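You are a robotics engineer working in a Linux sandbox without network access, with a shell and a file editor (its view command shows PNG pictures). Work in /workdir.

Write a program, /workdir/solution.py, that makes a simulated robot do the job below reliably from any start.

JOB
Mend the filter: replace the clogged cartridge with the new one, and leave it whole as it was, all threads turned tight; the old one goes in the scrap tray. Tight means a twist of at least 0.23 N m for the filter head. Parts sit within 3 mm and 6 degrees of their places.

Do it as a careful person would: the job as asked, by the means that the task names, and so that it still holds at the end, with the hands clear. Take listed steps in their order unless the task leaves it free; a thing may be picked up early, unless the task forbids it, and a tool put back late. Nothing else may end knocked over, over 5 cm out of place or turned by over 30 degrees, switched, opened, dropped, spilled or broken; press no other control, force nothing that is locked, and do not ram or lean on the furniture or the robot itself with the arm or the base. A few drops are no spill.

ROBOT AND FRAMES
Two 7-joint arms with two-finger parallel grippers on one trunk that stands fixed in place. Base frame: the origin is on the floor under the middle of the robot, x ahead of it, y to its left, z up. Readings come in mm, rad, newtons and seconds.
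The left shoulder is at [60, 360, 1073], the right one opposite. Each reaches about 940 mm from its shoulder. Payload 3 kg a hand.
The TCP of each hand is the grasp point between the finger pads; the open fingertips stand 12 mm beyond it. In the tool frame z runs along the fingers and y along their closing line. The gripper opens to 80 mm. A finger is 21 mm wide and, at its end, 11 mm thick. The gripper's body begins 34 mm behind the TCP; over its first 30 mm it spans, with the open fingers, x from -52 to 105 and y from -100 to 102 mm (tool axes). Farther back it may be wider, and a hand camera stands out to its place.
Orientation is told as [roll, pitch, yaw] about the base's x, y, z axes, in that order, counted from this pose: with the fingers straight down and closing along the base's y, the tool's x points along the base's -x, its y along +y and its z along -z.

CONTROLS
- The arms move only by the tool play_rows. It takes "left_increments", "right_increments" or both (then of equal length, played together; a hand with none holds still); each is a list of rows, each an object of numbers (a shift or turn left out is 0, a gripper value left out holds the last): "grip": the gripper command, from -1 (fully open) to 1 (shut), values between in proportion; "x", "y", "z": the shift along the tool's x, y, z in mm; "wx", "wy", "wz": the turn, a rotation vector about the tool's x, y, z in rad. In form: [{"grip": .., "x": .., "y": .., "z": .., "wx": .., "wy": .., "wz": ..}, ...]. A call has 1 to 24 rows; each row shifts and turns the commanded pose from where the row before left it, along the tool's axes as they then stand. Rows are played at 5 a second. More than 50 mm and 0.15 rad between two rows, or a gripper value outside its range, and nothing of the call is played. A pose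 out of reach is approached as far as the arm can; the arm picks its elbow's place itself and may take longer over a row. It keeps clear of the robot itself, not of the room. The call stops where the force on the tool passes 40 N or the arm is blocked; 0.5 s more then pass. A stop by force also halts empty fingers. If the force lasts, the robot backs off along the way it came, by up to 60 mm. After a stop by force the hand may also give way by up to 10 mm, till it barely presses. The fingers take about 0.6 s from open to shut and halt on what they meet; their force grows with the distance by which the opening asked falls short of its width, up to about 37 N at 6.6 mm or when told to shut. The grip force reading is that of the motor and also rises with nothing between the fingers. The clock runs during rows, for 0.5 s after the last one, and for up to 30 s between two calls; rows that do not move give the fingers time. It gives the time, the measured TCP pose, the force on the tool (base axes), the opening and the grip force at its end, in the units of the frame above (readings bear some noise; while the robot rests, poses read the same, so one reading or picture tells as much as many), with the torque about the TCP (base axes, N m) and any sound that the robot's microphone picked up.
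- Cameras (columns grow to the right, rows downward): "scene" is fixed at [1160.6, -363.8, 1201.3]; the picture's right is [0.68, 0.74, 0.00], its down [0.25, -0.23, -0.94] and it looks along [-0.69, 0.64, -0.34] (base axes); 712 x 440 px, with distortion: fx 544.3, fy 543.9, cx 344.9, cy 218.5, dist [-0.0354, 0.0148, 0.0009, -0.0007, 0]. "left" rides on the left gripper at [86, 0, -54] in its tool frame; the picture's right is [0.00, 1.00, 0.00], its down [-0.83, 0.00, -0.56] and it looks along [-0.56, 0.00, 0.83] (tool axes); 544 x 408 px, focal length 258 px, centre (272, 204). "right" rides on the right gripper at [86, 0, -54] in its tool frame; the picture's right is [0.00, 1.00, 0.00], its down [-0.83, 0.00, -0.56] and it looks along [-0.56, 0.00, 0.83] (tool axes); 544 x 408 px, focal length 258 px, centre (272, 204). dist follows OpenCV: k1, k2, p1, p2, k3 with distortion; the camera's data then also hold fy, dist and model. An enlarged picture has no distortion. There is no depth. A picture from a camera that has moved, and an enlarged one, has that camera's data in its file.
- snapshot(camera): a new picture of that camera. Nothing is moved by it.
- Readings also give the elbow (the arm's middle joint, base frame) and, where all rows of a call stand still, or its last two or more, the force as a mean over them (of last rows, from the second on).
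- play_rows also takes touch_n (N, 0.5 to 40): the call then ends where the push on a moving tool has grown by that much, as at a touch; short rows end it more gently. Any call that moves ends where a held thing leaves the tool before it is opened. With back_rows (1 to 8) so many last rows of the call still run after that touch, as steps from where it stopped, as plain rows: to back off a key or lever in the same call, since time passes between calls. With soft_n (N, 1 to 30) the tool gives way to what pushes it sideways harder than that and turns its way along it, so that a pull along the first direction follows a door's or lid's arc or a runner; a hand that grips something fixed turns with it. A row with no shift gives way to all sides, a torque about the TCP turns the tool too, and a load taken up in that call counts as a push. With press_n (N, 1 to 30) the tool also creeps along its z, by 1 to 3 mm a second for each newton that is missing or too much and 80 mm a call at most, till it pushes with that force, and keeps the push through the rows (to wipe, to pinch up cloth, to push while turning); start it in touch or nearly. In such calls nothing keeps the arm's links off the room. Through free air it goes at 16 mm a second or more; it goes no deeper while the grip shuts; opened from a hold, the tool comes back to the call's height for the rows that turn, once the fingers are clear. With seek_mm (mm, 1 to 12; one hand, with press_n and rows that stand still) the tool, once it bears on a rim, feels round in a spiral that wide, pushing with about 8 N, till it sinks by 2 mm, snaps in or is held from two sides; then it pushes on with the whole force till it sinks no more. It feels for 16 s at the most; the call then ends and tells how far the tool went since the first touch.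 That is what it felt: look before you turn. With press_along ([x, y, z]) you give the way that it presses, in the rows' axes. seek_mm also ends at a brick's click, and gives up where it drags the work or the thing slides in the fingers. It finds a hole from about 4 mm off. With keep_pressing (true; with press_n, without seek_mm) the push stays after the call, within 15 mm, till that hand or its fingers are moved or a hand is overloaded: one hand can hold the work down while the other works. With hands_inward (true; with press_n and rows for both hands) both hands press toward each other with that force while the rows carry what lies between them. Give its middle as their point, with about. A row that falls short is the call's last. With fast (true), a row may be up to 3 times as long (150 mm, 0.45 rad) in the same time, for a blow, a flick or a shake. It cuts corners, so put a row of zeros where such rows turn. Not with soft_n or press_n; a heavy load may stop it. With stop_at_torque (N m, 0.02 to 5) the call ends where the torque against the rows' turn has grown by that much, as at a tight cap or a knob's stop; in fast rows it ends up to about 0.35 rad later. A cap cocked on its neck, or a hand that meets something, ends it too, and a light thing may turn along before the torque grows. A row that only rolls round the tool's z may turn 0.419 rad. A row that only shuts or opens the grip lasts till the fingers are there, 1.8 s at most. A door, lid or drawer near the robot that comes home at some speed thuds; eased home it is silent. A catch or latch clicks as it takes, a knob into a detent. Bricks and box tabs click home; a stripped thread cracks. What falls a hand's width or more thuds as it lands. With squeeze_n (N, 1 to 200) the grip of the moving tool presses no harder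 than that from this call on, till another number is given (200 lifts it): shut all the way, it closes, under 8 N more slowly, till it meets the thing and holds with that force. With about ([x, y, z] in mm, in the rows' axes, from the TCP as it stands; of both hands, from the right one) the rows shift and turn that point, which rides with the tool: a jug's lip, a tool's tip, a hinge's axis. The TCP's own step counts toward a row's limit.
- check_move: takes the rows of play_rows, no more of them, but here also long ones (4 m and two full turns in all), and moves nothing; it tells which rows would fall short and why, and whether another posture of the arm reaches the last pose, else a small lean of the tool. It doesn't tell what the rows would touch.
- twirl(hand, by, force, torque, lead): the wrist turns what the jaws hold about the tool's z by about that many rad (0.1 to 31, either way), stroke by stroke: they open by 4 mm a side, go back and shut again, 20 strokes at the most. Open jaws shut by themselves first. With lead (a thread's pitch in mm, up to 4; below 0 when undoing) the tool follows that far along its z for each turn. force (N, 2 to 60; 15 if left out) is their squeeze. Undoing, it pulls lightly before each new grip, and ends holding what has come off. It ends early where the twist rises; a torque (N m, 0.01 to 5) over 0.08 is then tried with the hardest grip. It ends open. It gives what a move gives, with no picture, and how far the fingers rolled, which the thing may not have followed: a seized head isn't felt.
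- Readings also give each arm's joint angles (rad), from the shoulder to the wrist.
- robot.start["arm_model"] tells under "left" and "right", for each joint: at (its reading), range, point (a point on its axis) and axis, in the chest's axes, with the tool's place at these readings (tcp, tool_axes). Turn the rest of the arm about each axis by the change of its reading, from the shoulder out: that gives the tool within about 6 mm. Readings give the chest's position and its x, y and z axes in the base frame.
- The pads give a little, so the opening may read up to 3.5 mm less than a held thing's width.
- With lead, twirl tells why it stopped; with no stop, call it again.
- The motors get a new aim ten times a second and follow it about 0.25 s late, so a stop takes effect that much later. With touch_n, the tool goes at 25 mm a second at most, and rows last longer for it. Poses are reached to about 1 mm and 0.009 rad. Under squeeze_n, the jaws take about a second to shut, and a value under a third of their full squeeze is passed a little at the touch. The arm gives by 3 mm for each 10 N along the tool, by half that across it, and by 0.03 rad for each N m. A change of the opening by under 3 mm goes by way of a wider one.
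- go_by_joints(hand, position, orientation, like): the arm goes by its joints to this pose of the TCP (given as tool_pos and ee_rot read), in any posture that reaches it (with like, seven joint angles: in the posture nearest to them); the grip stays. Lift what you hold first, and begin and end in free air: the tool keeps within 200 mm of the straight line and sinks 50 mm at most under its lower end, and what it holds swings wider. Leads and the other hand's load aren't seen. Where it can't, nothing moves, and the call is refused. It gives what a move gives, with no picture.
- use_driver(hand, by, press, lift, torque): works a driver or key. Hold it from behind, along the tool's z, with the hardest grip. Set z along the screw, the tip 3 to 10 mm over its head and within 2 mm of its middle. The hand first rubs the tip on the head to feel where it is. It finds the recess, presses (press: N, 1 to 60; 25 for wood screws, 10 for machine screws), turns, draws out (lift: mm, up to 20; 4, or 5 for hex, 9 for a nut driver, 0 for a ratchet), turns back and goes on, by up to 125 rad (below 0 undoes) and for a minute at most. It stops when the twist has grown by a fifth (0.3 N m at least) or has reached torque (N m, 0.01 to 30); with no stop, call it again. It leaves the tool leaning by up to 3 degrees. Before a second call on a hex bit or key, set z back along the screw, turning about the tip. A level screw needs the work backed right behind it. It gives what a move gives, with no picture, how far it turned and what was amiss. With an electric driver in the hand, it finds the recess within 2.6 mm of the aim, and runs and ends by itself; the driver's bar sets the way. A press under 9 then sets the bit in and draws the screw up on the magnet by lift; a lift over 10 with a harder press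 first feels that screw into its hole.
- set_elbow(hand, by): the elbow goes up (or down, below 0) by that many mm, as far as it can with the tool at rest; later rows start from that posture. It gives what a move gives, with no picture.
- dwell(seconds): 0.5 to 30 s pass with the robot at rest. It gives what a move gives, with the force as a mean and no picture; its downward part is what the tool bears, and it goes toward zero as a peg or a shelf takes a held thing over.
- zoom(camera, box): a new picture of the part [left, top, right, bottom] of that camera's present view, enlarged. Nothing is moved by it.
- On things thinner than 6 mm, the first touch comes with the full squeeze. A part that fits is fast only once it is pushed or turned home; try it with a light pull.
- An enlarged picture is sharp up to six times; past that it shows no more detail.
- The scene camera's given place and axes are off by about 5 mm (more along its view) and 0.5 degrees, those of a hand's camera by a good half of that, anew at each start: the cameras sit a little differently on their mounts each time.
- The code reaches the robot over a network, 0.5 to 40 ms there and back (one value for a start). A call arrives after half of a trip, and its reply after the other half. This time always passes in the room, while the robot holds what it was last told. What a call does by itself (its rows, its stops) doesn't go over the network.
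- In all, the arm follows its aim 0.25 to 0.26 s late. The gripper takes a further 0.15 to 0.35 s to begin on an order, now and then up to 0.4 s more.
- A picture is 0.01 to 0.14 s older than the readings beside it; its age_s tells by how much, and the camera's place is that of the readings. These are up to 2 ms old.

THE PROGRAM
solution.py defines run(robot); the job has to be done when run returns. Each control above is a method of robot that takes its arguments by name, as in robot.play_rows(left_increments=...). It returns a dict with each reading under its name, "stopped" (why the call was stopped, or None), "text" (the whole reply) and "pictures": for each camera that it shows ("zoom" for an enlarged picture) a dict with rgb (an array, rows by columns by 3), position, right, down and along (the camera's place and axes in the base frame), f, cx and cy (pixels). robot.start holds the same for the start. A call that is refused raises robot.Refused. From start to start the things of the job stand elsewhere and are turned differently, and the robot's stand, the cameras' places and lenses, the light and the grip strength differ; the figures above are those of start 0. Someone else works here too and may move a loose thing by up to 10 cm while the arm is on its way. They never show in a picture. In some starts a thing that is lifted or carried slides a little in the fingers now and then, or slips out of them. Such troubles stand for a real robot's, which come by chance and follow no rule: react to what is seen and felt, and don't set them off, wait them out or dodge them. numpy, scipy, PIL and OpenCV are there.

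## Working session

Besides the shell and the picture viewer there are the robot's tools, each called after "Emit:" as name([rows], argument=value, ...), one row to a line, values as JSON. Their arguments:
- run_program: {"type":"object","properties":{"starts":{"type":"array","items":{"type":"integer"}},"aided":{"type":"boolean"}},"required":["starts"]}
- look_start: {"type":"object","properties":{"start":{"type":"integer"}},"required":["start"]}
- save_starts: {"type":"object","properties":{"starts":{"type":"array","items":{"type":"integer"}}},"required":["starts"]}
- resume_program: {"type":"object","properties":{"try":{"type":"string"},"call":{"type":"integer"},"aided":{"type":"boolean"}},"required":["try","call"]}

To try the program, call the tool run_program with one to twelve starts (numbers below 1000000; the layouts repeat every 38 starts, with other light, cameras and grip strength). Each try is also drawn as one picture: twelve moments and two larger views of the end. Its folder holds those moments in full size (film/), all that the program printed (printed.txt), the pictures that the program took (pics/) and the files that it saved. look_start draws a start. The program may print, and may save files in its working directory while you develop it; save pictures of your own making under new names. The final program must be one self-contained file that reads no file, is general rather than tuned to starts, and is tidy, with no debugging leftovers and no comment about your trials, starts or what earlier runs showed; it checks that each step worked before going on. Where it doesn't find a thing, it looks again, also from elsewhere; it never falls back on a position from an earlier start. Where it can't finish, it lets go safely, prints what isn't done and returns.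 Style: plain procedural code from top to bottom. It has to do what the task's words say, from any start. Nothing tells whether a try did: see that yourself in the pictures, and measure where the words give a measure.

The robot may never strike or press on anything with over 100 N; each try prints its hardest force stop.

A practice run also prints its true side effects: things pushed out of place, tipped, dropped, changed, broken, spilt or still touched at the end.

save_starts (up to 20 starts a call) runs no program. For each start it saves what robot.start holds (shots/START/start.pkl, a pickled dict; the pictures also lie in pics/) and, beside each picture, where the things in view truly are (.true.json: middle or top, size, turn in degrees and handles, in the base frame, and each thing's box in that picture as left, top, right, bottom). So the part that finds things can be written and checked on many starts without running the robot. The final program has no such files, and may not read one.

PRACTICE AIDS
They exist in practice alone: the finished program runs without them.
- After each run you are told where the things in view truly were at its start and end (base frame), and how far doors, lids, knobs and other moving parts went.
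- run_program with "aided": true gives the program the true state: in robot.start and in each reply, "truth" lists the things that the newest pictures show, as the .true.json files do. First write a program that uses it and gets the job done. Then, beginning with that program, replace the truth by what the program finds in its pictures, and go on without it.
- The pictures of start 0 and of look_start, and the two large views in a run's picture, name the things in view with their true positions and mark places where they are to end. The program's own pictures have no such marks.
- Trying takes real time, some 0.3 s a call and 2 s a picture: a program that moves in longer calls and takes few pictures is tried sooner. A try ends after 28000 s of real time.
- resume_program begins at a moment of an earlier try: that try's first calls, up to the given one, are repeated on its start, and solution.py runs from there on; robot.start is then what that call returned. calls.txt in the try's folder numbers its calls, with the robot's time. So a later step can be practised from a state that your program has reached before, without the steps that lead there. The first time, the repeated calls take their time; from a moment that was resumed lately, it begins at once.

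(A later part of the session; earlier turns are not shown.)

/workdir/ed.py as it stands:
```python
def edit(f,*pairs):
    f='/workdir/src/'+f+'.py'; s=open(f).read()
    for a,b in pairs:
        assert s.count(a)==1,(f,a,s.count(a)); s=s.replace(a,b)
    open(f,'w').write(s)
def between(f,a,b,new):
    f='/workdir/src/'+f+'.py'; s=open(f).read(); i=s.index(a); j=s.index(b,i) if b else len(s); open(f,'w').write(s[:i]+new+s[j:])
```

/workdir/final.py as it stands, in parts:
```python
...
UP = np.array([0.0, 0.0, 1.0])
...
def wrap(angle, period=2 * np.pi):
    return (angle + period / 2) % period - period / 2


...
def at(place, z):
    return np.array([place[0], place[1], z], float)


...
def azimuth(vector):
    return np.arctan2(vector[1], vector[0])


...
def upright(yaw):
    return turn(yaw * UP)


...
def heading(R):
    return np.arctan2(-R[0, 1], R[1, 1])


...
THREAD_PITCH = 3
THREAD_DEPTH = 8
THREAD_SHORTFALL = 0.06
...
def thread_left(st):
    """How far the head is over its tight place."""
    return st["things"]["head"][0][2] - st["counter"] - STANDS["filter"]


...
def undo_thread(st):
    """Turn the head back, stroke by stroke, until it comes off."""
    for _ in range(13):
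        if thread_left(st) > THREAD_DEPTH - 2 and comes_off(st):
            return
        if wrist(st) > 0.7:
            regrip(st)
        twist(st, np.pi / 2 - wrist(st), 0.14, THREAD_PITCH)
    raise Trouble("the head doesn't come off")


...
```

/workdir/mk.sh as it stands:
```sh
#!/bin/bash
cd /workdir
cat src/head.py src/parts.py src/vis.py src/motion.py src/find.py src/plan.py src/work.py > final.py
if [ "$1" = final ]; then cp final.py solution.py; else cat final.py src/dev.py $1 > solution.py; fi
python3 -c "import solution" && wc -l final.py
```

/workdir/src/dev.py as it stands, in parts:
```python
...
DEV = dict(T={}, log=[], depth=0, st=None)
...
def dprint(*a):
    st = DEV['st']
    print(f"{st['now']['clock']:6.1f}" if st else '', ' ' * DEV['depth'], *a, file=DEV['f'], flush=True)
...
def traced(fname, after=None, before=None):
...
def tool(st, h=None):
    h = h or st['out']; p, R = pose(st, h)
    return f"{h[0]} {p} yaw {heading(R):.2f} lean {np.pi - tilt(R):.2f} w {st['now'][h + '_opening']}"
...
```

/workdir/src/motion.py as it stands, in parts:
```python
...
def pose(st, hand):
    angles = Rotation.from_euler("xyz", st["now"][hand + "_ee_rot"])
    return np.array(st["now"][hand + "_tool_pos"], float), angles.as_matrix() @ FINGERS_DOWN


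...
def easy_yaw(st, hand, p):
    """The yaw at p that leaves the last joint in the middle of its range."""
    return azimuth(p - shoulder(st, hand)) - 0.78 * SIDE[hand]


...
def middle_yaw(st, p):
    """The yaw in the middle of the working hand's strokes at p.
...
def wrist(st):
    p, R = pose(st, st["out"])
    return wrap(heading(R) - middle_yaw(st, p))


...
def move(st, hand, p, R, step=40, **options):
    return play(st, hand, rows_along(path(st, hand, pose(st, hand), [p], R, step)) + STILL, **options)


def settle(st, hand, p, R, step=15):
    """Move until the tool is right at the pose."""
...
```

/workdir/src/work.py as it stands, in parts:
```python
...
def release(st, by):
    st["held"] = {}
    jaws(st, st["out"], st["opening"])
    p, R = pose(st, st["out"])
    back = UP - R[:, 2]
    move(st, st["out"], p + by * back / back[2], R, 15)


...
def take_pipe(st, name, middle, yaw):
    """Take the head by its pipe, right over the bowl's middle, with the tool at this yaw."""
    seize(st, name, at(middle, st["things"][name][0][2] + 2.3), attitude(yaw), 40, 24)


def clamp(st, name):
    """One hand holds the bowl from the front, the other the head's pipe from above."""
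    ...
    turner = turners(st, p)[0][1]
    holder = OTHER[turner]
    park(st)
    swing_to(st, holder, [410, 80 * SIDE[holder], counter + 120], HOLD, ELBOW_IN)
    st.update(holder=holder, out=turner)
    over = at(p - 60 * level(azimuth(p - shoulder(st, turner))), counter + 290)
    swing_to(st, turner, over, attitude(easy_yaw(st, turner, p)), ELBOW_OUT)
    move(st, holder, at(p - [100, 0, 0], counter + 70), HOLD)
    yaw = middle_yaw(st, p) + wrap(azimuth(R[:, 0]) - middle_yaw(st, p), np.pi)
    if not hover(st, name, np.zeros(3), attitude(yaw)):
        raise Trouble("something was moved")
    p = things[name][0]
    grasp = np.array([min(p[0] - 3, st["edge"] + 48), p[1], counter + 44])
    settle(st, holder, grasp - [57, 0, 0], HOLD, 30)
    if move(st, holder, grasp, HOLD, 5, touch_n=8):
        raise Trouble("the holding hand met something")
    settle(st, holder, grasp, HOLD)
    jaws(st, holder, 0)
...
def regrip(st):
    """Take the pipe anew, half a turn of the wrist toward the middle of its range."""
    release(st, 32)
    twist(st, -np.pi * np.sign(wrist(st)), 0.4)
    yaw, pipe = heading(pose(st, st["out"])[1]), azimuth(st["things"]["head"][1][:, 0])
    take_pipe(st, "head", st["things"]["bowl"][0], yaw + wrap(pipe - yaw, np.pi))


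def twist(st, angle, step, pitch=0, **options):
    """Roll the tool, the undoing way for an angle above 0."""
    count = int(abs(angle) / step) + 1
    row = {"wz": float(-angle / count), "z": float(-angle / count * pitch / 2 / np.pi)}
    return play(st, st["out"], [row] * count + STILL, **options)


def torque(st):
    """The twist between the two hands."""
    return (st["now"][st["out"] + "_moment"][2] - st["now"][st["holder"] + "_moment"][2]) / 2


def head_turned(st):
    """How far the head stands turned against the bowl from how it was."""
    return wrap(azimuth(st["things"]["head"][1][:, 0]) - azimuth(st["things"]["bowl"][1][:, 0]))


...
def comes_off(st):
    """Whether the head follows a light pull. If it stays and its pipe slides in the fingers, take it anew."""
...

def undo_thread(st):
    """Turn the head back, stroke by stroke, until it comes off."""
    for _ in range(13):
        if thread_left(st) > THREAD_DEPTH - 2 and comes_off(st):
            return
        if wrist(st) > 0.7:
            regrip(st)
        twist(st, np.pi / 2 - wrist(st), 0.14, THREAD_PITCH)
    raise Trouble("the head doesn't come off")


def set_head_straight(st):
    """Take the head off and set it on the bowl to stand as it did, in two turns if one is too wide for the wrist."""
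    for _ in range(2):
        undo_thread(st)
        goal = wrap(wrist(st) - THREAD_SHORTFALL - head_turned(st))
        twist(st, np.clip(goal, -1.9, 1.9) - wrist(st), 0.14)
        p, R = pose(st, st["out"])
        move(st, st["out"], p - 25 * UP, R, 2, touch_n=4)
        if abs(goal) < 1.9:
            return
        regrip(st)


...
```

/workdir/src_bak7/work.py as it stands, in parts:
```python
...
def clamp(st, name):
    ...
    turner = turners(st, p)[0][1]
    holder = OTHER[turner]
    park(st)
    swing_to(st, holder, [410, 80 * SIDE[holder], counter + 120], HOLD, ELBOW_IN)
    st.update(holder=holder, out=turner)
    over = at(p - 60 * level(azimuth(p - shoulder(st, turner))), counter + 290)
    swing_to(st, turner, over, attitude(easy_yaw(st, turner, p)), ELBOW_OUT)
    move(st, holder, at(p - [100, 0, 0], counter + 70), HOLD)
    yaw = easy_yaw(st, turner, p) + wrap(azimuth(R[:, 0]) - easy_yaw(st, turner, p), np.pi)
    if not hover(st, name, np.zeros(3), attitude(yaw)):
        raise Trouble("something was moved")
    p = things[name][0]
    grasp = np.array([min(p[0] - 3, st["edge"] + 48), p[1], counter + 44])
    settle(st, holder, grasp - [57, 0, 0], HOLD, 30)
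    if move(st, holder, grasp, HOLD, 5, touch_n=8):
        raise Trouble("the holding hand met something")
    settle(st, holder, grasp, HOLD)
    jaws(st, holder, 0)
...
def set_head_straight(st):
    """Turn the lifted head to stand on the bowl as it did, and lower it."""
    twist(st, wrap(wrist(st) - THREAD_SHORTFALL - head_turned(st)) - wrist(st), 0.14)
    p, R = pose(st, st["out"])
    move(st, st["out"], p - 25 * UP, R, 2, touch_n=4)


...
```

```bash
cd /workdir && f() { awk -v a=$2 -v b=$3 '$1>=a && $1<=b' runs/049_start$1/verbose.txt | sed -E 's/ e\[[^]]*\] q7 [-0-9.]+//g' | cut -c1-330; }; echo 184; f 184 488 518;  f 184 585 635; ls runs/049_start172/ runs/049_start172/pics | head -30
```

```text
184
489.3 right 12 {'x': -0.16, 'y': -0.18, 'z': 19.37} {'touch_n': 4} | l [626.8, 170.7, 822.9] 0.023 F[-0.7, -0.3, -0.1] M[0.03, 0.0, 0.0] w54.7 | r [628.4, 169.8, 910.9] 1.257 F[0.0, 0.1, -0.1] M[0.0, 0.0, 0.04] w39.8 stopped in row 8 (right hand): the force on the tool changed by as much as was asked; the 
490.5 right 1 {'grip': 1.0}  | l [626.8, 170.8, 823.0] 0.023 F[0.04, 0.24, 0.27] M[0.04, -0.1, 0.04] w54.7 | r [628.3, 169.8, 911.2] 1.257 F[-0.07, -0.18, 0.71] M[-0.01, 0.08, 0.03] w23.8 
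492.0 right 13 {'x': -0.04, 'y': -0.06, 'z': -15.0} {'touch_n': 7} | l [626.8, 170.8, 823.2] 0.021 F[0.6, -0.5, 0.4] M[-0.01, -0.01, 0.0] w54.7 | r [628.1, 170.1, 911.7] 1.257 F[-0.2, 0.0, -0.6] M[-0.01, 0.0, 0.02] w23.7 stopped in row 5 (right hand): the force on the tool changed by as much as was asked; the 
493.1 right 3 {'x': 0.23, 'y': -0.28, 'z': 0.5}  | l [627.0, 170.7, 823.2] 0.023 F[0.32, -0.33, 0.11] M[0.01, -0.02, -0.02] w54.7 | r [628.5, 169.5, 911.4] 1.257 F[-0.26, 0.47, 0.03] M[0.02, 0.04, 0.0] w23.7 
497.6 right 20 {'z': -1.19, 'wz': -2.49}  | l [627.2, 170.7, 823.3] 0.017 F[0.75, -0.61, -0.05] M[0.02, 0.01, 0.02] w54.7 | r [629.8, 170.7, 912.8] -2.531 F[-1.2, 0.84, -1.22] M[0.05, 0.02, 0.01] w23.7 
500.8 right 13 {'x': 0.07, 'z': -15.0} {'touch_n': 7} | l [626.9, 170.9, 823.4] 0.023 F[-0.2, 0.03, -0.29] M[-0.02, -0.05, 0.01] w54.7 | r [629.1, 169.0, 928.6] -2.533 F[-0.13, -0.2, -1.11] M[-0.01, 0.0, 0.01] w23.7 
502.4 right 5 {'wz': -0.33}  | l [626.9, 170.9, 823.4] 0.024 F[-0.1, 0.0, -0.11] M[0.01, 0.0, 0.01] w54.7 | r [629.8, 169.6, 929.6] -2.199 F[0.01, -0.04, -1.28] M[0.04, -0.03, 0.0] w23.7 
504.4 right 15 {'x': -0.12, 'y': -0.05, 'z': 25.0} {'touch_n': 4} | l [627.0, 171.0, 822.9] 0.019 F[-0.6, 0.9, -0.4] M[0.01, 0.0, -0.01] w54.7 | r [629.4, 169.5, 920.3] -2.201 F[-0.6, -0.6, 0.0] M[-0.02, -0.07, -0.02] w23.7 stopped in row 8 (right hand): the force on the tool changed by as much as was asked; the 
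505.5 right 1 {}  | l [627.0, 171.0, 822.9] 0.019 F[0.11, 0.42, -0.01] M[0.02, -0.01, 0.05] w54.7 | r [628.8, 170.3, 920.3] -2.201 F[0.2, -0.27, 0.19] M[0.03, 0.0, 0.03] w39.8 
507.0 right 5 {'x': 0.08, 'y': 0.06, 'z': -32.0}  | l [626.9, 171.0, 822.9] 0.019 F[0.09, 0.53, 0.08] M[0.02, 0.01, -0.01] w54.7 | r [629.0, 170.8, 952.9] -2.201 F[0.15, 0.13, 0.02] M[-0.02, 0.01, -0.01] w39.8 
509.6 right 10 {'wz': 3.14}  | l [626.8, 170.9, 822.9] 0.019 F[-0.03, -0.19, 0.2] M[0.01, -0.03, 0.01] w54.7 | r [628.7, 169.8, 952.8] 0.941 F[-0.12, -0.14, -0.05] M[0.03, 0.01, 0.02] w39.8 
510.9 right 4 {'x': -0.96, 'y': 0.21, 'z': 22.51}  | l [626.8, 170.9, 822.9] 0.019 F[-0.45, -0.11, 0.02] M[0.01, 0.01, 0.04] w54.7 | r [628.6, 170.0, 929.7] 0.943 F[0.02, 0.22, -0.22] M[0.01, -0.01, -0.02] w39.8 
512.0 right 3 {'x': -0.86, 'y': 0.01, 'z': -0.59}  | l [626.8, 170.9, 822.9] 0.019 F[0.12, -0.14, 0.17] M[0.02, 0.0, -0.01] w54.7 | r [629.3, 171.5, 929.5] 0.934 F[-0.25, 0.17, 0.12] M[-0.01, 0.01, 0.01] w39.8 
513.1 right 3 {'x': 0.76, 'y': -0.31, 'z': -0.79, 'wz': -0.01}  | l [626.8, 170.9, 822.9] 0.019 F[-0.23, 0.16, -0.11] M[-0.01, -0.03, -0.04] w54.7 | r [629.3, 171.4, 930.6] 0.943 F[0.08, 0.17, 0.02] M[-0.02, -0.02, 0.02] w39.8 
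514.2 right 3 {'x': 0.69, 'y': -0.25, 'z': 0.31}  | l [626.9, 171.0, 822.9] 0.019 F[0.04, -0.38, 0.27] M[0.01, -0.02, 0.04] w54.7 | r [629.8, 170.1, 930.4] 0.943 F[-0.08, 0.11, -0.23] M[0.01, 0.0, 0.0] w39.8 
517.1 right 12 {'x': -0.07, 'y': 0.92, 'z': 19.11} {'touch_n': 4} | l [626.9, 171.0, 822.9] 0.017 F[-0.35, -0.05, -0.07] M[-0.01, 0.0, 0.01] w54.7 | r [628.6, 170.9, 912.0] 0.943 F[-0.05, 0.18, -0.01] M[-0.01, -0.02, 0.01] w39.8 
585.9 right 1 {'grip': 1.0}  | l [626.4, 171.0, 824.4] -0.021 F[-0.09, -0.41, 0.27] M[0.03, 0.0, -0.06] w54.4 | r [628.9, 170.4, 911.0] 0.932 F[-0.62, 0.45, 0.32] M[0.05, 0.01, 0.04] w23.8 
587.3 right 13 {'y': 0.03, 'z': -15.0} {'touch_n': 7} | l [627.0, 171.3, 824.6] -0.017 F[1.5, 0.0, 0.0] M[-0.01, -0.04, 0.01] w54.4 | r [629.7, 170.4, 911.3] 0.93 F[0.1, 0.6, 0.0] M[-0.03, 0.01, 0.01] w23.8 stopped in row 4 (right hand): the force on the tool changed by as much as was asked; the 
588.4 right 3 {'x': 0.48, 'y': 0.64, 'z': 0.3}  | l [626.7, 170.9, 824.7] -0.019 F[-1.53, -0.27, -0.44] M[0.01, -0.04, 0.0] w54.4 | r [628.7, 170.1, 911.0] 0.93 F[1.22, 0.49, 0.09] M[0.04, -0.1, -0.02] w23.8 
593.5 right 23 {'z': -1.35, 'wz': -2.82}  | l [626.7, 170.7, 824.9] -0.023 F[-1.45, -0.75, 0.12] M[0.04, -0.05, -0.01] w54.4 | r [628.5, 170.0, 912.5] -2.526 F[1.28, 1.21, -1.21] M[0.04, -0.07, -0.02] w23.8 
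596.7 right 13 {'x': 0.09, 'y': -0.07, 'z': -15.0} {'touch_n': 7} | l [627.2, 171.0, 824.9] -0.016 F[-0.3, 0.24, 0.18] M[0.05, 0.03, -0.03] w54.4 | r [628.4, 170.6, 929.1] -2.525 F[0.12, -0.18, -1.2] M[0.02, 0.03, 0.0] w23.5 
601.3 right 19 {'wz': 2.32}  | l [627.2, 171.0, 824.9] -0.014 F[-0.08, -0.26, 0.0] M[0.01, 0.01, 0.0] w54.4 | r [628.5, 170.1, 927.6] 1.435 F[0.06, -0.06, -1.12] M[0.02, 0.0, 0.03] w23.5 
603.1 right 15 {'x': 0.12, 'z': 25.0} {'touch_n': 4} | l [626.9, 170.7, 824.7] -0.023 F[0.1, -0.2, 0.4] M[0.08, -0.02, 0.0] w54.4 | r [628.9, 171.2, 921.9] 1.436 F[0.7, 1.0, -1.0] M[0.03, 0.02, -0.05] w23.2 stopped in row 6 (right hand): the force on the tool changed by as much as was asked; the 
620.2 right 2 {} {'press_n': 6, 'seek_mm': 5} | l [625.1, 170.8, 824.9] 0.033 F[-0.42, -1.17, 0.32] M[-0.12, -0.38, 0.12] w54.4 | r [626.9, 171.8, 922.5] 1.461 F[0.46, 0.93, 4.68] M[-0.14, -0.13, -0.01] w22.9 
623.5 right 14 {'wz': 0.88} {'press_n': 4, 'stop_at_torque': 0.17} | l [624.6, 171.3, 824.8] 0.043 F[-7.15, 2.31, 0.96] M[-0.19, -0.5, -0.03] w54.4 | r [626.5, 172.2, 922.6] 0.583 F[7.19, -2.72, 2.84] M[-0.07, 0.01, 0.06] w22.5 
625.5 right 1 {}  | l [626.6, 170.9, 824.5] -0.012 F[-1.46, 0.5, 0.11] M[0.0, 0.02, -0.02] w54.4 | r [627.6, 171.1, 922.7] 0.583 F[1.05, -0.22, 0.22] M[-0.03, -0.03, 0.01] w39.6 
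627.0 right 5 {'x': -0.08, 'z': -32.0}  | l [626.5, 170.8, 824.5] -0.01 F[-0.11, 0.17, 0.13] M[0.03, 0.08, 0.01] w54.4 | r [623.3, 174.6, 952.1] 0.583 F[-0.08, -0.18, 0.21] M[0.03, -0.02, -0.01] w39.6 
629.5 right 10 {'wz': -3.14}  | l [626.5, 170.7, 824.5] -0.012 F[-0.36, 0.45, -0.19] M[-0.05, -0.01, 0.0] w54.4 | r [623.5, 174.9, 951.6] -2.553 F[-0.5, 0.09, 0.19] M[-0.02, -0.04, -0.03] w39.6 
630.8 right 4 {'x': 2.75, 'y': 6.37, 'z': 18.98, 'wz': 0.01}  | l [626.6, 170.7, 824.5] -0.014 F[-0.17, 0.04, -0.06] M[-0.01, 0.0, 0.02] w54.4 | r [629.0, 171.6, 932.7] -2.562 F[0.11, 0.02, -0.2] M[0.01, 0.04, 0.02] w39.6 
633.7 right 12 {'x': 0.05, 'y': 0.52, 'z': 19.09} {'touch_n': 4} | l [626.6, 170.7, 824.5] -0.01 F[-0.16, -0.68, 0.2] M[0.02, 0.08, -0.02] w54.4 | r [628.2, 169.7, 913.2] -2.562 F[0.21, -0.27, -0.1] M[-0.01, -0.01, -0.02] w39.6 
runs/049_start172/:
calls.txt
film
film.png
log.pkl
out.txt
pics
printed.txt
solution.py
verbose.txt

runs/049_start172/pics:
000_left.json
000_left.png
000_right.json
000_right.png
000_scene.json
000_scene.png
006_left.json
006_left.png
008_left.json
008_left.png
011_left.json
011_left.png
024_left.json
024_left.png
026_left.json
026_left.png
029_left.json
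029_left.png
```

```bash
cd /workdir && f() { awk -v a=$2 -v b=$3 '$1>=a && $1<=b' runs/$1/verbose.txt | sed -E 's/ M\[[^]]*\]//g' | cut -c1-300; }; f 049_start196 530 580; echo; echo natural undo from the top:; for d in runs/0[234]*_start*; do [ -f $d/out.txt ] && awk -v d=$d '/undo_thread $/{t=$1} /undo_thread [lr] /{if ($1-t<45) print d, t, $1-t}' $d/out.txt; done | grep -v 049_
```

```text
530.3 right 5 {'x': 0.03, 'y': 0.08, 'z': -32.0}  | l [579.4, 189.9, 824.0] 0.019 F[-0.15, -0.43, -0.05] w54.6 e[ 204.  160. 1289.] q7 -2.955 | r [583.7, 185.4, 940.7] 0.644 F[0.07, -0.05, 0.1] w40.0 e[ 280. -174. 1228.] q7 0.265 
532.8 right 10 {'wz': -3.14}  | l [579.4, 190.0, 824.0] 0.019 F[-0.54, 0.26, 0.02] w54.6 e[ 204.  160. 1289.] q7 -2.955 | r [582.8, 186.2, 939.6] -2.497 F[-0.26, 0.19, -0.19] w40.0 e[ 316. -209. 1205.] q7 -2.714 
534.1 right 4 {'x': 1.67, 'y': -4.45, 'z': 19.81}  | l [579.4, 190.0, 824.0] 0.018 F[-0.14, 0.26, 0.1] w54.6 e[ 204.  160. 1289.] q7 -2.955 | r [581.2, 190.4, 919.4] -2.499 F[-0.04, 0.1, 0.15] w40.0 e[ 317. -204. 1201.] q7 -2.704 
536.3 right 12 {'x': 0.41, 'y': -0.16, 'z': 18.6} {'touch_n': 4} | l [579.5, 190.0, 824.0] 0.021 F[-0.4, -0.5, 0.2] w54.6 e[ 204.  160. 1289.] q7 -2.955 | r [581.7, 190.9, 909.8] -2.499 F[-0.3, 0.7, -0.2] w40.0 e[ 318. -202. 1193.] q7 -2.697 stopped in row 8 (right hand): the force on the tool chang
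537.6 right 1 {'grip': 1.0}  | l [579.5, 190.0, 824.0] 0.019 F[-0.29, 0.43, -0.13] w54.7 e[ 204.  160. 1289.] q7 -2.955 | r [581.9, 190.7, 909.8] -2.499 F[0.0, -0.38, 0.26] w23.8 e[ 320. -199. 1195.] q7 -2.697 
542.9 right 24 {'wz': 1.6} {'press_n': 4, 'stop_at_torque': 0.17} | l [579.5, 190.3, 824.0] 0.016 F[0.3, 1.64, 0.51] w54.7 e[ 204.  160. 1289.] q7 -2.955 | r [581.7, 189.8, 909.2] 2.187 F[-0.49, -2.23, 4.49] w23.8 e[ 298. -182. 1208.] q7 -1.189 
548.0 right 23 {'wz': 1.55} {'press_n': 4, 'stop_at_torque': 0.17} | l [580.2, 190.6, 824.0] 0.021 F[2.09, 2.61, 0.07] w54.7 e[ 206.  157. 1288.] q7 -2.953 | r [581.1, 190.2, 908.6] 0.64 F[-3.05, -2.8, 3.69] w23.8 e[ 281. -165. 1216.] q7 0.276 
549.8 right 1 {}  | l [580.0, 190.2, 823.8] 0.016 F[0.87, 1.13, 0.18] w54.7 e[ 205.  161. 1286.] q7 -2.955 | r [581.0, 190.0, 908.5] 0.64 F[-0.49, -0.78, 0.12] w39.7 e[ 281. -165. 1216.] q7 0.276 
551.3 right 5 {'x': 0.03, 'y': -0.05, 'z': -32.0}  | l [579.9, 190.2, 823.8] 0.016 F[0.08, -0.03, 0.13] w54.7 e[ 205.  161. 1286.] q7 -2.955 | r [582.1, 190.5, 939.5] 0.64 F[0.06, -0.12, 0.36] w39.7 e[ 276. -169. 1227.] q7 0.271 
553.2 right 10 {'wz': -3.14}  | l [579.8, 190.3, 823.8] 0.019 F[0.1, -1.1, 0.0] w54.7 e[ 205.  161. 1286.] q7 -2.955 | r [581.6, 190.5, 939.2] -2.997 F[-0.7, -0.2, -0.3] w39.7 e[ 275. -168. 1230.] q7 -2.382 
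554.0 right 6 {'x': -0.19, 'y': -0.35, 'z': 20.61, 'wz': -0.5}  | l [579.8, 190.3, 823.8] 0.018 F[0.1, -0.9, -0.4] w54.7 e[ 205.  161. 1286.] q7 -2.955 | r [581.5, 190.7, 939.1] -3.002 F[-0.3, -0.3, 0.3] w39.7 e[ 275. -168. 1230.] q7 -2.375 
555.7 right 6 {'x': -0.16, 'y': -0.15, 'z': 20.51, 'wz': -0.5}  | l [579.8, 190.3, 823.8] 0.016 F[-0.19, 0.07, 0.11] w54.7 e[ 205.  161. 1286.] q7 -2.955 | r [582.3, 190.2, 918.5] -2.501 F[-0.26, 0.14, 0.06] w39.7 e[ 286. -172. 1217.] q7 -2.848 
556.8 right 3 {'x': -0.37, 'y': -1.03, 'z': -0.09}  | l [579.8, 190.3, 823.8] 0.016 F[-0.23, 0.05, 0.04] w54.7 e[ 205.  161. 1286.] q7 -2.955 | r [581.9, 191.1, 919.3] -2.501 F[-0.4, 0.01, -0.17] w39.7 e[ 286. -172. 1217.] q7 -2.847 
557.9 right 3 {'x': -0.59, 'y': -0.06, 'z': 0.71}  | l [579.8, 190.3, 823.8] 0.016 F[-0.43, 0.15, -0.06] w54.7 e[ 205.  161. 1286.] q7 -2.955 | r [580.9, 190.6, 918.4] -2.501 F[0.26, -0.35, 0.02] w39.7 e[ 285. -173. 1220.] q7 -2.841 
560.1 right 12 {'x': 0.53, 'y': 0.08, 'z': 18.81} {'touch_n': 4} | l [579.8, 190.3, 823.8] 0.019 F[0.0, -0.2, 0.5] w54.7 e[ 205.  161. 1286.] q7 -2.955 | r [581.6, 191.3, 908.2] -2.501 F[-0.3, -0.6, 1.0] w39.7 e[ 287. -174. 1212.] q7 -2.84 stopped in row 8 (right hand): the force on the tool changed
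561.2 right 1 {'grip': 1.0}  | l [579.8, 190.3, 823.8] 0.016 F[-0.13, 0.0, -0.26] w54.7 e[ 205.  161. 1286.] q7 -2.955 | r [581.7, 190.6, 908.2] -2.501 F[0.04, -0.04, 0.49] w23.8 e[ 288. -175. 1217.] q7 -2.843 
566.5 right 24 {'wz': 1.6} {'press_n': 4, 'stop_at_torque': 0.17} | l [579.8, 190.6, 823.8] 0.025 F[-0.13, 2.38, -0.48] w54.7 e[ 205.  161. 1286.] q7 -2.953 | r [581.4, 190.2, 907.7] 2.18 F[-0.22, -2.37, 3.73] w23.8 e[ 285. -165. 1218.] q7 -1.26 
571.0 right 23 {'wz': 1.54} {'press_n': 4, 'stop_at_torque': 0.17} | l [580.0, 190.5, 823.8] 0.023 F[0.0, 1.2, -0.5] w54.7 e[ 205.  161. 1286.] q7 -2.955 | r [580.9, 190.2, 907.2] 0.836 F[-1.2, -0.4, 0.0] w23.8 e[ 282. -167. 1216.] q7 0.073 stopped in row 20 (left hand): the arm was blocked (arm nea
572.3 right 4 {'wz': 0.03}  | l [580.0, 190.6, 823.8] 0.017 F[-0.06, 0.23, -0.01] w54.7 e[ 205.  161. 1286.] q7 -2.953 | r [581.0, 189.9, 907.1] 0.813 F[-0.01, -0.26, 0.04] w23.8 e[ 282. -168. 1217.] q7 0.094 
573.6 right 4 {'wz': 0.03}  | l [580.0, 190.6, 823.8] 0.016 F[-0.3, -0.33, 0.08] w54.7 e[ 205.  161. 1286.] q7 -2.953 | r [581.0, 189.9, 907.1] 0.792 F[-0.23, -0.35, 0.1] w23.8 e[ 281. -170. 1217.] q7 0.115 
574.5 right 4 {'wz': 0.03}  | l [580.1, 190.7, 823.8] 0.014 F[0.2, 0.1, 1.3] w54.7 e[ 205.  161. 1286.] q7 -2.955 | r [581.0, 190.0, 907.1] 0.783 F[-0.2, -1.6, 0.0] w23.8 e[ 281. -170. 1217.] q7 0.124 stopped in row 2 (right hand): the arm was blocked (arm near the other arm); the commanded
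575.7 right 41 {'y': 0.23, 'z': 115.4} {'touch_n': 4} | l [580.1, 190.7, 823.8] 0.018 F[0.8, 0.3, 0.4] w54.7 e[ 205.  161. 1286.] q7 -2.955 | r [581.0, 190.0, 907.1] 0.783 F[-0.7, 0.2, 0.1] w23.8 e[ 281. -170. 1217.] q7 0.124 stopped in row 2 (right hand): the force on the tool changed by as much as
576.8 right 1 {'grip': -0.04}  | l [580.0, 190.7, 823.8] 0.016 F[-0.07, 0.22, 0.03] w54.7 e[ 205.  161. 1286.] q7 -2.955 | r [581.0, 190.0, 907.1] 0.783 F[-0.1, -0.07, -0.19] w41.9 e[ 281. -170. 1217.] q7 0.124 
578.7 right 7 {'y': -0.27, 'z': -67.6}  | l [580.0, 190.7, 823.8] 0.016 F[0.13, 0.04, -0.22] w54.7 e[ 205.  161. 1286.] q7 -2.955 | r [581.1, 190.0, 974.1] 0.783 F[0.04, -0.01, 0.42] w41.9 e[ 272. -173. 1237.] q7 0.113 
579.9 right 1 {'grip': -1.0}  | l [580.0, 190.7, 823.8] 0.016 F[0.19, 0.28, -0.17] w54.7 e[ 205.  161. 1286.] q7 -2.955 | r [581.1, 190.0, 974.1] 0.783 F[-0.45, 0.03, 0.02] w80.1 e[ 272. -173. 1237.] q7 0.113 

natural undo from the top:
runs/021_start34 332.6 9.1
runs/033_start110 340.9 8.4
runs/033_start87 317.1 22.2
runs/036_start142 345.3 3.1
runs/039_start126 345.6 21.5
runs/041_start87 351.1 3.1
runs/043_start191 377.2 3.2
runs/043_start191 600.8 3.1
runs/047_start214 653.0 21.8
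runs/048_start226 646.3 37.8
```

```bash
cd /workdir && cp src_bak7/motion.py src/motion.py && python3 - <<'E'
from ed import *
edit('work',('''    yaw = middle_yaw(st, p) + wrap(azimuth(R[:, 0]) - middle_yaw(st, p), np.pi)
''','''    yaw = easy_yaw(st, turner, p) + wrap(azimuth(R[:, 0]) - easy_yaw(st, turner, p), np.pi)
'''),('''    """Take the head off and set it on the bowl to stand as it did, in two turns if one is too wide for the wrist."""
    for _ in range(2):
        undo_thread(st)
        goal = wrap(wrist(st) - THREAD_SHORTFALL - head_turned(st))
        twist(st, np.clip(goal, -1.9, 1.9) - wrist(st), 0.14)
        p, R = pose(st, st["out"])
        move(st, st["out"], p - 25 * UP, R, 2, touch_n=4)
        if abs(goal) < 1.9:
            return
        regrip(st)
''','''    """Turn the lifted head to stand on the bowl as it did, and lower it."""
    twist(st, wrap(wrist(st) - THREAD_SHORTFALL - head_turned(st)) - wrist(st), 0.14)
    p, R = pose(st, st["out"])
    move(st, st["out"], p - 25 * UP, R, 2, touch_n=4)
'''),('''            set_head_straight(st)
''','''            undo_thread(st)
            set_head_straight(st)
'''))
E
diff src/work.py src_bak7/work.py
cat > src/hook_jam.py <<'E'

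def unscrew(st, name):
    clamp(st, name)
    undo_thread(st)
    hand = st['out']; mid = st['things']['bowl'][0]; rng = np.random.default_rng(1)
    def T(): return f"T {torque(st):.2f} Fz {st['now'][hand + '_force'][2]:.1f} z {pose(st, hand)[0][2]:.1f}"
    for k in range(9):
        twist(st, -1.5 - wrist(st), 0.14)
        p, R = pose(st, hand)
        settle(st, hand, at(mid + rng.normal(0, 0.8, 3), p[2]), R)
        p, R = pose(st, hand)
        move(st, hand, p - 30 * UP, R, 3, touch_n=4)
        dprint('TRIAL', k, 'down', T())
        release(st, 25); take_pipe(st, 'head', mid, heading(R))
        off = comes_off(st)
        dprint(' comes_off', off, T())
        if off: continue
        for j in range(4):
            stopped = twist(st, min(0.75, 1.6 - wrist(st)), 0.075, THREAD_PITCH, stop_at_torque=0.3)
            dprint('  undo', stopped, f"wrist {wrist(st):.2f}", T())
            if stopped:
                off = comes_off(st)
                dprint('  JAM pull', off, T())
                if off: break
        else:
            off = comes_off(st)
            dprint(' then comes_off', off, T())
            if not off:
                undo_thread(st)
    raise SystemError('end of test')
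E
./mk.sh src/hook_jam.py
```

```text
69,72c69
<     """Allow for how far the part has slid in the fingers between two looks. True if it has.
< 
<     A turn of a few degrees is within what a single view gets wrong.
<     """
---
>     """Allow for how far the part has slid in the fingers between two looks. True if it has."""
75,76d71
<     if Rotation.from_matrix(spin).magnitude() < 0.12:
<         spin = np.eye(3)
1522 final.py
```

Emit:
run_program(starts=[211,218,220,227], aided=true)

```text
start 211: the program ran to its end; ended at 835 s after 479 calls; force stops 0; side effects: sf bowl is still touched; sf head is still touched; picture: runs/050_start211/film.png
truly, at the start (base frame, mm): filter bowl middle [709.0, -8.0, 819.0], turned -13.0 degrees; new cartridge middle [595.0, 68.0, 830.0], turned 24.0 degrees; filter head middle [709.0, -8.0, 879.0], turned -13.0 degrees; tray top [610.0, -165.0, 784.0], turned 0.0 degrees; scrap tray middle [610.0, -165.0, 792.0], turned 0.0 degrees; lid middle [830.0, 300.0, 828.0], turned -90.0 degrees; body butter jar middle [830.0, 300.0, 805.0], turned -90.0 degrees
truly, at the end (base frame, mm): filter bowl middle [531.0, -20.0, 819.0], turned -14.0 degrees; new cartridge middle [595.0, 68.0, 830.0], turned 24.0 degrees; filter head middle [531.0, -21.0, 902.0], turned 174.0 degrees; clogged cartridge middle [531.0, -20.0, 835.0], turned -18.0 degrees; tray top [610.0, -165.0, 784.0], turned 0.0 degrees; scrap tray middle [610.0, -165.0, 792.0], turned 0.0 degrees; counter cupboard door middle [494.0, -111.0, 536.0], turned to 0.0 degrees (shut 0.0, open 105.0); hairbrush middle [910.0, 179.0, 800.0], turned 172.0 degrees; face cloth middle [951.0, -119.0, 783.0]; right upper drawer middle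 [664.0, 350.0, 633.0], slid to 0.0 (shut 0.0, open 410.0); lid middle [830.0, 300.0, 828.0], turned -90.0 degrees; body butter jar middle [830.0, 300.0, 805.0], turned -90.0 degrees
truly, parts that move: counter cupboard door turns from 0 (shut) to 105 (open) degrees: 0 at the start, 0 to 0 on the way, 0 at the end; right upper drawer slides from 0 (shut) to 410 (open) mm: 0 at the start, 0 to 0 on the way, 0 at the end
Trouble: the filter head isn't felt where it was seen
Trouble: the filter head isn't felt where it was seen
Trouble: a part slipped out of the fingers
CRASH ~~~^^^^
  File "solution.py", line 1624, in advance
    try: return _adv(st)
                ~~~~^^^^
  File "solution.py", line 1428, in advance
    unscrew(st, "head")
    ~~~~~~~^^^^^^^^^^^^
  File "solution.py", line 1669, in unscrew
    raise SystemError('end of test')
SystemError: end of test

start 218: the program ran to its end; ended at 464 s after 256 calls; force stops 0; side effects: sf bowl is still touched; sf head is still touched; picture: runs/050_start218/film.png
truly, at the start (base frame, mm): filter bowl middle [785.0, 93.0, 819.0], turned -110.0 degrees; new cartridge middle [679.0, 135.0, 830.0], turned 87.0 degrees; filter head middle [785.0, 93.0, 879.0], turned -110.0 degrees; tray top [710.0, -65.0, 784.0], turned 0.0 degrees; scrap tray middle [710.0, -65.0, 792.0], turned 0.0 degrees
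truly, at the end (base frame, mm): filter bowl middle [632.0, 62.0, 820.0], turned -111.0 degrees; new cartridge middle [679.0, 135.0, 830.0], turned 87.0 degrees; filter head middle [630.0, 60.0, 902.0], turned 14.0 degrees; clogged cartridge middle [632.0, 61.0, 836.0], turned -117.0 degrees; tray top [710.0, -65.0, 784.0], turned 0.0 degrees; scrap tray middle [710.0, -65.0, 792.0], turned 0.0 degrees; counter cupboard door middle [594.0, -11.0, 536.0], turned to 0.0 degrees (shut 0.0, open 105.0); hairbrush middle [1010.0, 279.0, 800.0], turned 172.0 degrees; face cloth middle [1051.0, -19.0, 783.0]
truly, parts that move: counter cupboard door turns from 0 (shut) to 105 (open) degrees: 0 at the start, 0 to 0 on the way, 0 at the end; right upper drawer slides from 0 (shut) to 410 (open) mm: 0 at the start, 0 to 0 on the way, 0 at the end
CRASH ^^^
  File "solution.py", line 1624, in advance
    try: return _adv(st)
                ~~~~^^^^
  File "solution.py", line 1421, in advance
    unscrew(st, "filter")
    ~~~~~~~^^^^^^^^^^^^^^
  File "solution.py", line 1669, in unscrew
    raise SystemError('end of test')
SystemError: end of test

start 220: the program ran to its end; ended at 453 s after 253 calls; force stops 0; side effects: sf bowl is still touched; sf head is still touched; picture: runs/050_start220/film.png
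truly, at the start (base frame, mm): filter bowl middle [761.0, 127.0, 819.0], turned -69.0 degrees; new cartridge middle [733.0, 237.0, 830.0], turned -102.0 degrees; filter head middle [761.0, 127.0, 879.0], turned -69.0 degrees; tray top [760.0, -65.0, 784.0], turned 0.0 degrees; scrap tray middle [760.0, -65.0, 792.0], turned 0.0 degrees; lid middle [980.0, 400.0, 828.0], turned -90.0 degrees
truly, at the end (base frame, mm): filter bowl middle [677.0, 82.0, 819.0], turned -68.0 degrees; new cartridge middle [733.0, 237.0, 830.0], turned -102.0 degrees; filter head middle [677.0, 80.0, 902.0], turned -155.0 degrees; clogged cartridge middle [678.0, 81.0, 835.0], turned -77.0 degrees; tray top [760.0, -65.0, 784.0], turned 0.0 degrees; scrap tray middle [760.0, -65.0, 792.0], turned 0.0 degrees; counter cupboard door middle [644.0, -11.0, 536.0], turned to 0.0 degrees (shut 0.0, open 105.0); hairbrush middle [1060.0, 279.0, 800.0], turned 172.0 degrees; right upper drawer middle [814.0, 450.0, 633.0], slid to 0.0 (shut 0.0, open 410.0); face cloth middle [1101.0, -19.0, 783.0]; lid middle [980.0, 400.0, 828.0], turned -90.0 degrees; body butter jar middle [980.0, 400.0, 805.0], turned -90.0 degrees
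truly, parts that move: counter cupboard door turns from 0 (shut) to 105 (open) degrees: 0 at the start, 0 to 0 on the way, 0 at the end; right upper drawer slides from 0 (shut) to 410 (open) mm: 0 at the start, 0 to 0 on the way, 0 at the end
CRASH ^^^
  File "solution.py", line 1624, in advance
    try: return _adv(st)
                ~~~~^^^^
  File "solution.py", line 1421, in advance
    unscrew(st, "filter")
    ~~~~~~~^^^^^^^^^^^^^^
  File "solution.py", line 1669, in unscrew
    raise SystemError('end of test')
SystemError: end of test

start 227: the program ran to its end; ended at 424 s after 230 calls; force stops 0; side effects: sf bowl is still touched; sf head is still touched; picture: runs/050_start227/film.png
truly, at the start (base frame, mm): filter bowl middle [808.0, 77.0, 819.0], turned -22.0 degrees; new cartridge middle [844.0, 177.0, 830.0], turned -123.0 degrees; filter head middle [808.0, 77.0, 879.0], turned -22.0 degrees; tray top [710.0, -65.0, 784.0], turned 0.0 degrees; scrap tray middle [710.0, -65.0, 792.0], turned 0.0 degrees
truly, at the end (base frame, mm): filter bowl middle [632.0, 80.0, 819.0], turned -22.0 degrees; new cartridge middle [844.0, 177.0, 830.0], turned -123.0 degrees; filter head middle [631.0, 79.0, 902.0], turned -157.0 degrees; clogged cartridge middle [632.0, 80.0, 835.0], turned -22.0 degrees; tray top [710.0, -65.0, 784.0], turned 0.0 degrees; scrap tray middle [710.0, -65.0, 792.0], turned 0.0 degrees; counter cupboard door middle [594.0, -11.0, 536.0], turned to 0.0 degrees (shut 0.0, open 105.0); hairbrush middle [1010.0, 279.0, 800.0], turned 172.0 degrees; face cloth middle [1051.0, -19.0, 783.0]; right upper drawer middle [764.0, 450.0, 633.0], slid to 0.0 (shut 0.0, open 410.0); lid middle [930.0,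 400.0, 828.0], turned -90.0 degrees; body butter jar middle [930.0, 400.0, 805.0], turned -90.0 degrees
truly, parts that move: counter cupboard door turns from 0 (shut) to 105 (open) degrees: 0 at the start, 0 to 0 on the way, 0 at the end; right upper drawer slides from 0 (shut) to 410 (open) mm: 0 at the start, 0 to 0 on the way, 0 at the end
CRASH ^^^
  File "solution.py", line 1624, in advance
    try: return _adv(st)
                ~~~~^^^^
  File "solution.py", line 1421, in advance
    unscrew(st, "filter")
    ~~~~~~~^^^^^^^^^^^^^^
  File "solution.py", line 1669, in unscrew
    raise SystemError('end of test')
SystemError: end of test
```

```bash
cd /workdir && for s in 211 218 220 227; do echo == $s; grep -E "TRIAL|comes_off|undo |JAM|!!" runs/050_start$s/out.txt | sed -E 's/ +/ /g' | cut -c1-90 | awk '{ if ($2=="undo" && $3=="False") {printf "(%s) ", $7} else if ($2=="TRIAL") {printf "\n%s | ", $0} else printf "%s | ", $0 }'; echo; done
```

```text
== 211

 253.2 TRIAL 0 down T 0.01 Fz -1.0 z 918.8 |  259.8 !! seize Trouble("the filter head isn't felt where it was seen") | 
 330.8 TRIAL 0 down T 0.00 Fz -0.2 z 924.0 |  337.2 !! seize Trouble("the filter head isn't felt where it was seen") | 
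 405.0 TRIAL 0 down T -0.03 Fz -0.2 z 910.9 |  414.7 comes_off True T 0.01 Fz -0.7 z 926.3 | 
 422.3 TRIAL 1 down T -0.04 Fz -1.1 z 910.8 |  434.8 comes_off False T 0.01 Fz 0.8 z 911.5 | (0.00) (-0.01) (0.00) (0.03)  450.4 then comes_off True T -0.01 Fz -1.2 z 926.1 | 
 461.1 TRIAL 2 down T -0.02 Fz -0.2 z 910.9 |  470.5 comes_off False T -0.01 Fz 0.9 z 911.3 | (0.02) (-0.01) (0.03) (0.01)  486.0 then comes_off True T 0.00 Fz -1.0 z 926.1 | 
 494.6 TRIAL 3 down T 0.05 Fz -0.5 z 911.1 |  507.6 comes_off True T 0.00 Fz -1.9 z 925.6 | 
 511.9 TRIAL 4 down T -0.03 Fz 0.1 z 911.0 |  521.1 comes_off False T -0.01 Fz -1.2 z 911.7 | (0.01) (0.01) (-0.02) (0.02)  536.6 then comes_off True T 0.00 Fz -1.3 z 926.9 | 
 545.1 TRIAL 5 down T 0.01 Fz -0.3 z 911.1 |  555.2 comes_off True T 0.00 Fz -1.3 z 925.6 | 
 560.6 TRIAL 6 down T 0.03 Fz -0.6 z 910.9 |  571.4 comes_off True T -0.02 Fz -1.7 z 926.0 | 
 578.7 TRIAL 7 down T 0.01 Fz -1.3 z 913.8 |  589.0 comes_off True T 0.03 Fz -0.7 z 926.1 | 
 594.2 TRIAL 8 down T -0.01 Fz -1.3 z 913.7 | 
 681.0 TRIAL 0 down T -0.01 Fz -0.7 z 911.1 |  690.8 comes_off True T 0.01 Fz -0.5 z 926.5 | 
 695.1 TRIAL 1 down T 0.03 Fz -1.3 z 911.1 |  705.2 comes_off True T -0.01 Fz -1.4 z 926.4 | 
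 709.5 TRIAL 2 down T -0.01 Fz -0.6 z 911.0 |  720.1 comes_off True T 0.03 Fz -0.7 z 926.4 | 
 724.3 TRIAL 3 down T -0.02 Fz -2.4 z 911.1 |  734.4 comes_off True T 0.01 Fz -1.2 z 925.7 | 
 738.6 TRIAL 4 down T 0.02 Fz -1.8 z 911.0 |  748.9 comes_off False T -0.03 Fz 1.0 z 910.9 | (-0.01) (0.00) (0.01) (-0.01)  764.4 then comes_off True T 0.01 Fz -1.6 z 926.1 | 
 773.0 TRIAL 5 down T -0.02 Fz -0.9 z 910.9 |  785.0 comes_off True T -0.02 Fz -0.9 z 926.5 | 
 791.5 TRIAL 6 down T 0.03 Fz -0.9 z 910.8 |  805.2 comes_off True T -0.01 Fz -1.9 z 925.9 | 
 809.2 TRIAL 7 down T -0.01 Fz -2.5 z 913.8 |  820.5 comes_off True T 0.01 Fz -1.3 z 926.0 | 
 824.6 TRIAL 8 down T -0.02 Fz -0.2 z 914.5 |  834.9 comes_off True T 0.01 Fz -0.9 z 926.3 | 
== 218

 277.6 TRIAL 0 down T -0.01 Fz -0.7 z 919.0 |  288.0 comes_off True T -0.01 Fz -0.3 z 926.2 | 
 294.7 TRIAL 1 down T -0.01 Fz 0.1 z 911.2 |  306.1 comes_off True T -0.01 Fz -1.9 z 925.7 | 
 311.6 TRIAL 2 down T 0.01 Fz 0.2 z 911.1 |  323.5 comes_off False T 0.01 Fz 1.3 z 911.6 | (-0.01) (0.01) (-0.01) (-0.01)  339.2 then comes_off True T 0.01 Fz -0.3 z 926.7 | 
 349.1 TRIAL 3 down T 0.01 Fz -0.4 z 910.8 |  358.8 comes_off True T 0.01 Fz -1.1 z 926.5 | 
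 365.5 TRIAL 4 down T -0.01 Fz 0.0 z 911.2 |  376.3 comes_off True T 0.03 Fz -2.0 z 926.1 | 
 380.6 TRIAL 5 down T 0.01 Fz -0.4 z 911.1 |  392.8 comes_off True T 0.00 Fz -0.7 z 926.8 | 
 397.2 TRIAL 6 down T 0.04 Fz -1.9 z 911.0 |  407.8 comes_off False T -0.04 Fz 0.0 z 911.7 |  408.8 undo True wrist -1.46 T -0.04 Fz -0.9 z 911.4 |  411.9 JAM pull True T -0.00 Fz -1.3 z 926.8 | 
 418.5 TRIAL 7 down T 0.00 Fz -0.1 z 911.2 |  432.0 comes_off True T 0.02 Fz -1.6 z 925.5 | 
 435.8 TRIAL 8 down T 0.00 Fz -0.1 z 916.0 |  448.3 comes_off False T -0.01 Fz 1.1 z 911.4 | (0.00) (-0.01) (0.03) (-0.01)  464.0 then comes_off True T 0.02 Fz -0.8 z 927.0 | 
== 220

 275.7 TRIAL 0 down T -0.02 Fz -0.1 z 911.1 |  285.8 comes_off True T 0.02 Fz -0.9 z 926.5 | 
 292.1 TRIAL 1 down T -0.01 Fz 0.6 z 916.1 |  304.0 comes_off True T 0.00 Fz -1.6 z 926.6 | 
 308.4 TRIAL 2 down T 0.03 Fz -0.9 z 911.2 |  322.9 comes_off True T 0.00 Fz -1.0 z 925.9 | 
 329.5 TRIAL 3 down T -0.02 Fz -0.8 z 911.2 |  342.5 comes_off False T -0.03 Fz 0.9 z 911.1 | (-0.01) (-0.01) (0.01) (0.00)  358.2 then comes_off True T 0.01 Fz -1.6 z 926.5 | 
 368.0 TRIAL 4 down T -0.03 Fz -0.8 z 911.3 |  378.0 comes_off True T -0.01 Fz -1.7 z 926.6 | 
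 383.5 TRIAL 5 down T -0.03 Fz -1.0 z 911.1 |  396.3 comes_off True T 0.01 Fz -0.6 z 925.5 | 
 401.8 TRIAL 6 down T -0.03 Fz 2.7 z 911.3 |  415.5 comes_off True T -0.01 Fz -0.8 z 925.7 | 
 421.0 TRIAL 7 down T 0.00 Fz -0.5 z 911.3 |  434.7 comes_off True T 0.00 Fz -0.4 z 925.8 | 
 441.0 TRIAL 8 down T 0.01 Fz -0.1 z 916.1 |  452.8 comes_off True T -0.01 Fz -1.8 z 926.4 | 
== 227

 264.7 TRIAL 0 down T 0.01 Fz -0.2 z 911.4 |  274.7 comes_off True T -0.01 Fz -1.2 z 926.1 | 
 279.0 TRIAL 1 down T -0.03 Fz 0.7 z 911.2 |  290.2 comes_off True T 0.03 Fz -1.1 z 926.2 | 
 294.5 TRIAL 2 down T 0.03 Fz 0.1 z 911.1 |  307.7 comes_off False T -0.01 Fz 1.9 z 911.4 | (0.01) (0.01) (-0.02) (-0.00)  323.5 then comes_off True T 0.00 Fz -1.6 z 925.8 | 
 332.1 TRIAL 3 down T 0.04 Fz 0.6 z 910.9 |  342.3 comes_off True T -0.02 Fz -0.3 z 925.5 | 
 346.5 TRIAL 4 down T 0.02 Fz -0.4 z 911.3 |  358.3 comes_off True T 0.00 Fz -1.5 z 926.1 | 
 365.0 TRIAL 5 down T 0.03 Fz -2.6 z 910.9 |  375.1 comes_off True T -0.01 Fz -1.1 z 925.7 | 
 379.3 TRIAL 6 down T -0.01 Fz -0.1 z 911.3 |  389.4 comes_off True T -0.01 Fz -1.0 z 926.0 | 
 397.2 TRIAL 7 down T -0.05 Fz 3.8 z 911.2 |  407.3 comes_off True T 0.00 Fz 0.2 z 925.6 | 
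 411.6 TRIAL 8 down T 0.00 Fz -0.1 z 911.2 |  424.4 comes_off True T 0.01 Fz -1.8 z 925.8 | 
```

```bash
cd /workdir && python3 - <<'E'
from ed import *
edit('work',('''    """Turn the head back, stroke by stroke, until it comes off."""
    for _ in range(13):
        if thread_left(st) > THREAD_DEPTH - 2 and comes_off(st):
            return
        if wrist(st) > 0.7:
            regrip(st)
        twist(st, np.pi / 2 - wrist(st), 0.14, THREAD_PITCH)
''','''    """Turn the head back, stroke by stroke, until it comes off. Near the top it may wedge, and isn't forced."""
    for _ in range(15):
        gently = {"stop_at_torque": 0.3} if thread_left(st) > THREAD_DEPTH - 2 else {}
        if gently and comes_off(st):
            return
        if wrist(st) > 0.7:
            regrip(st)
        twist(st, np.pi / 2 - wrist(st), 0.14, THREAD_PITCH, **gently)
'''))
E
cat > src/hook_yaw.py <<'E'

_otb = on_the_bowl
def on_the_bowl(st, name):
    (c, p, R), = _otb(st, name)
    a = DEV.setdefault('off', [2.0, -2.2, 3.0, 1.2, -1.4][int(abs(st['home'][0][1])) % 5])
    return [(c, p, upright(a) @ R)]
traced('set_head_straight', lambda st, r: f"off {DEV.get('off')} {tool(st)} wrist {wrist(st):.2f} turned {np.degrees(head_turned(st)):.1f}", lambda st: f"turned {np.degrees(head_turned(st)):.1f}")
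E
./mk.sh src/hook_yaw.py; awk 'length>120' final.py; grep -c "comes_off False" runs/050_*/out.txt; grep -c " comes_off [TF]" runs/050_*/out.txt
```

```text
1523 final.py
runs/050_start211/out.txt:4
runs/050_start218/out.txt:3
runs/050_start220/out.txt:1
runs/050_start227/out.txt:1
runs/050_start211/out.txt:21
runs/050_start218/out.txt:11
runs/050_start220/out.txt:10
runs/050_start227/out.txt:10
```

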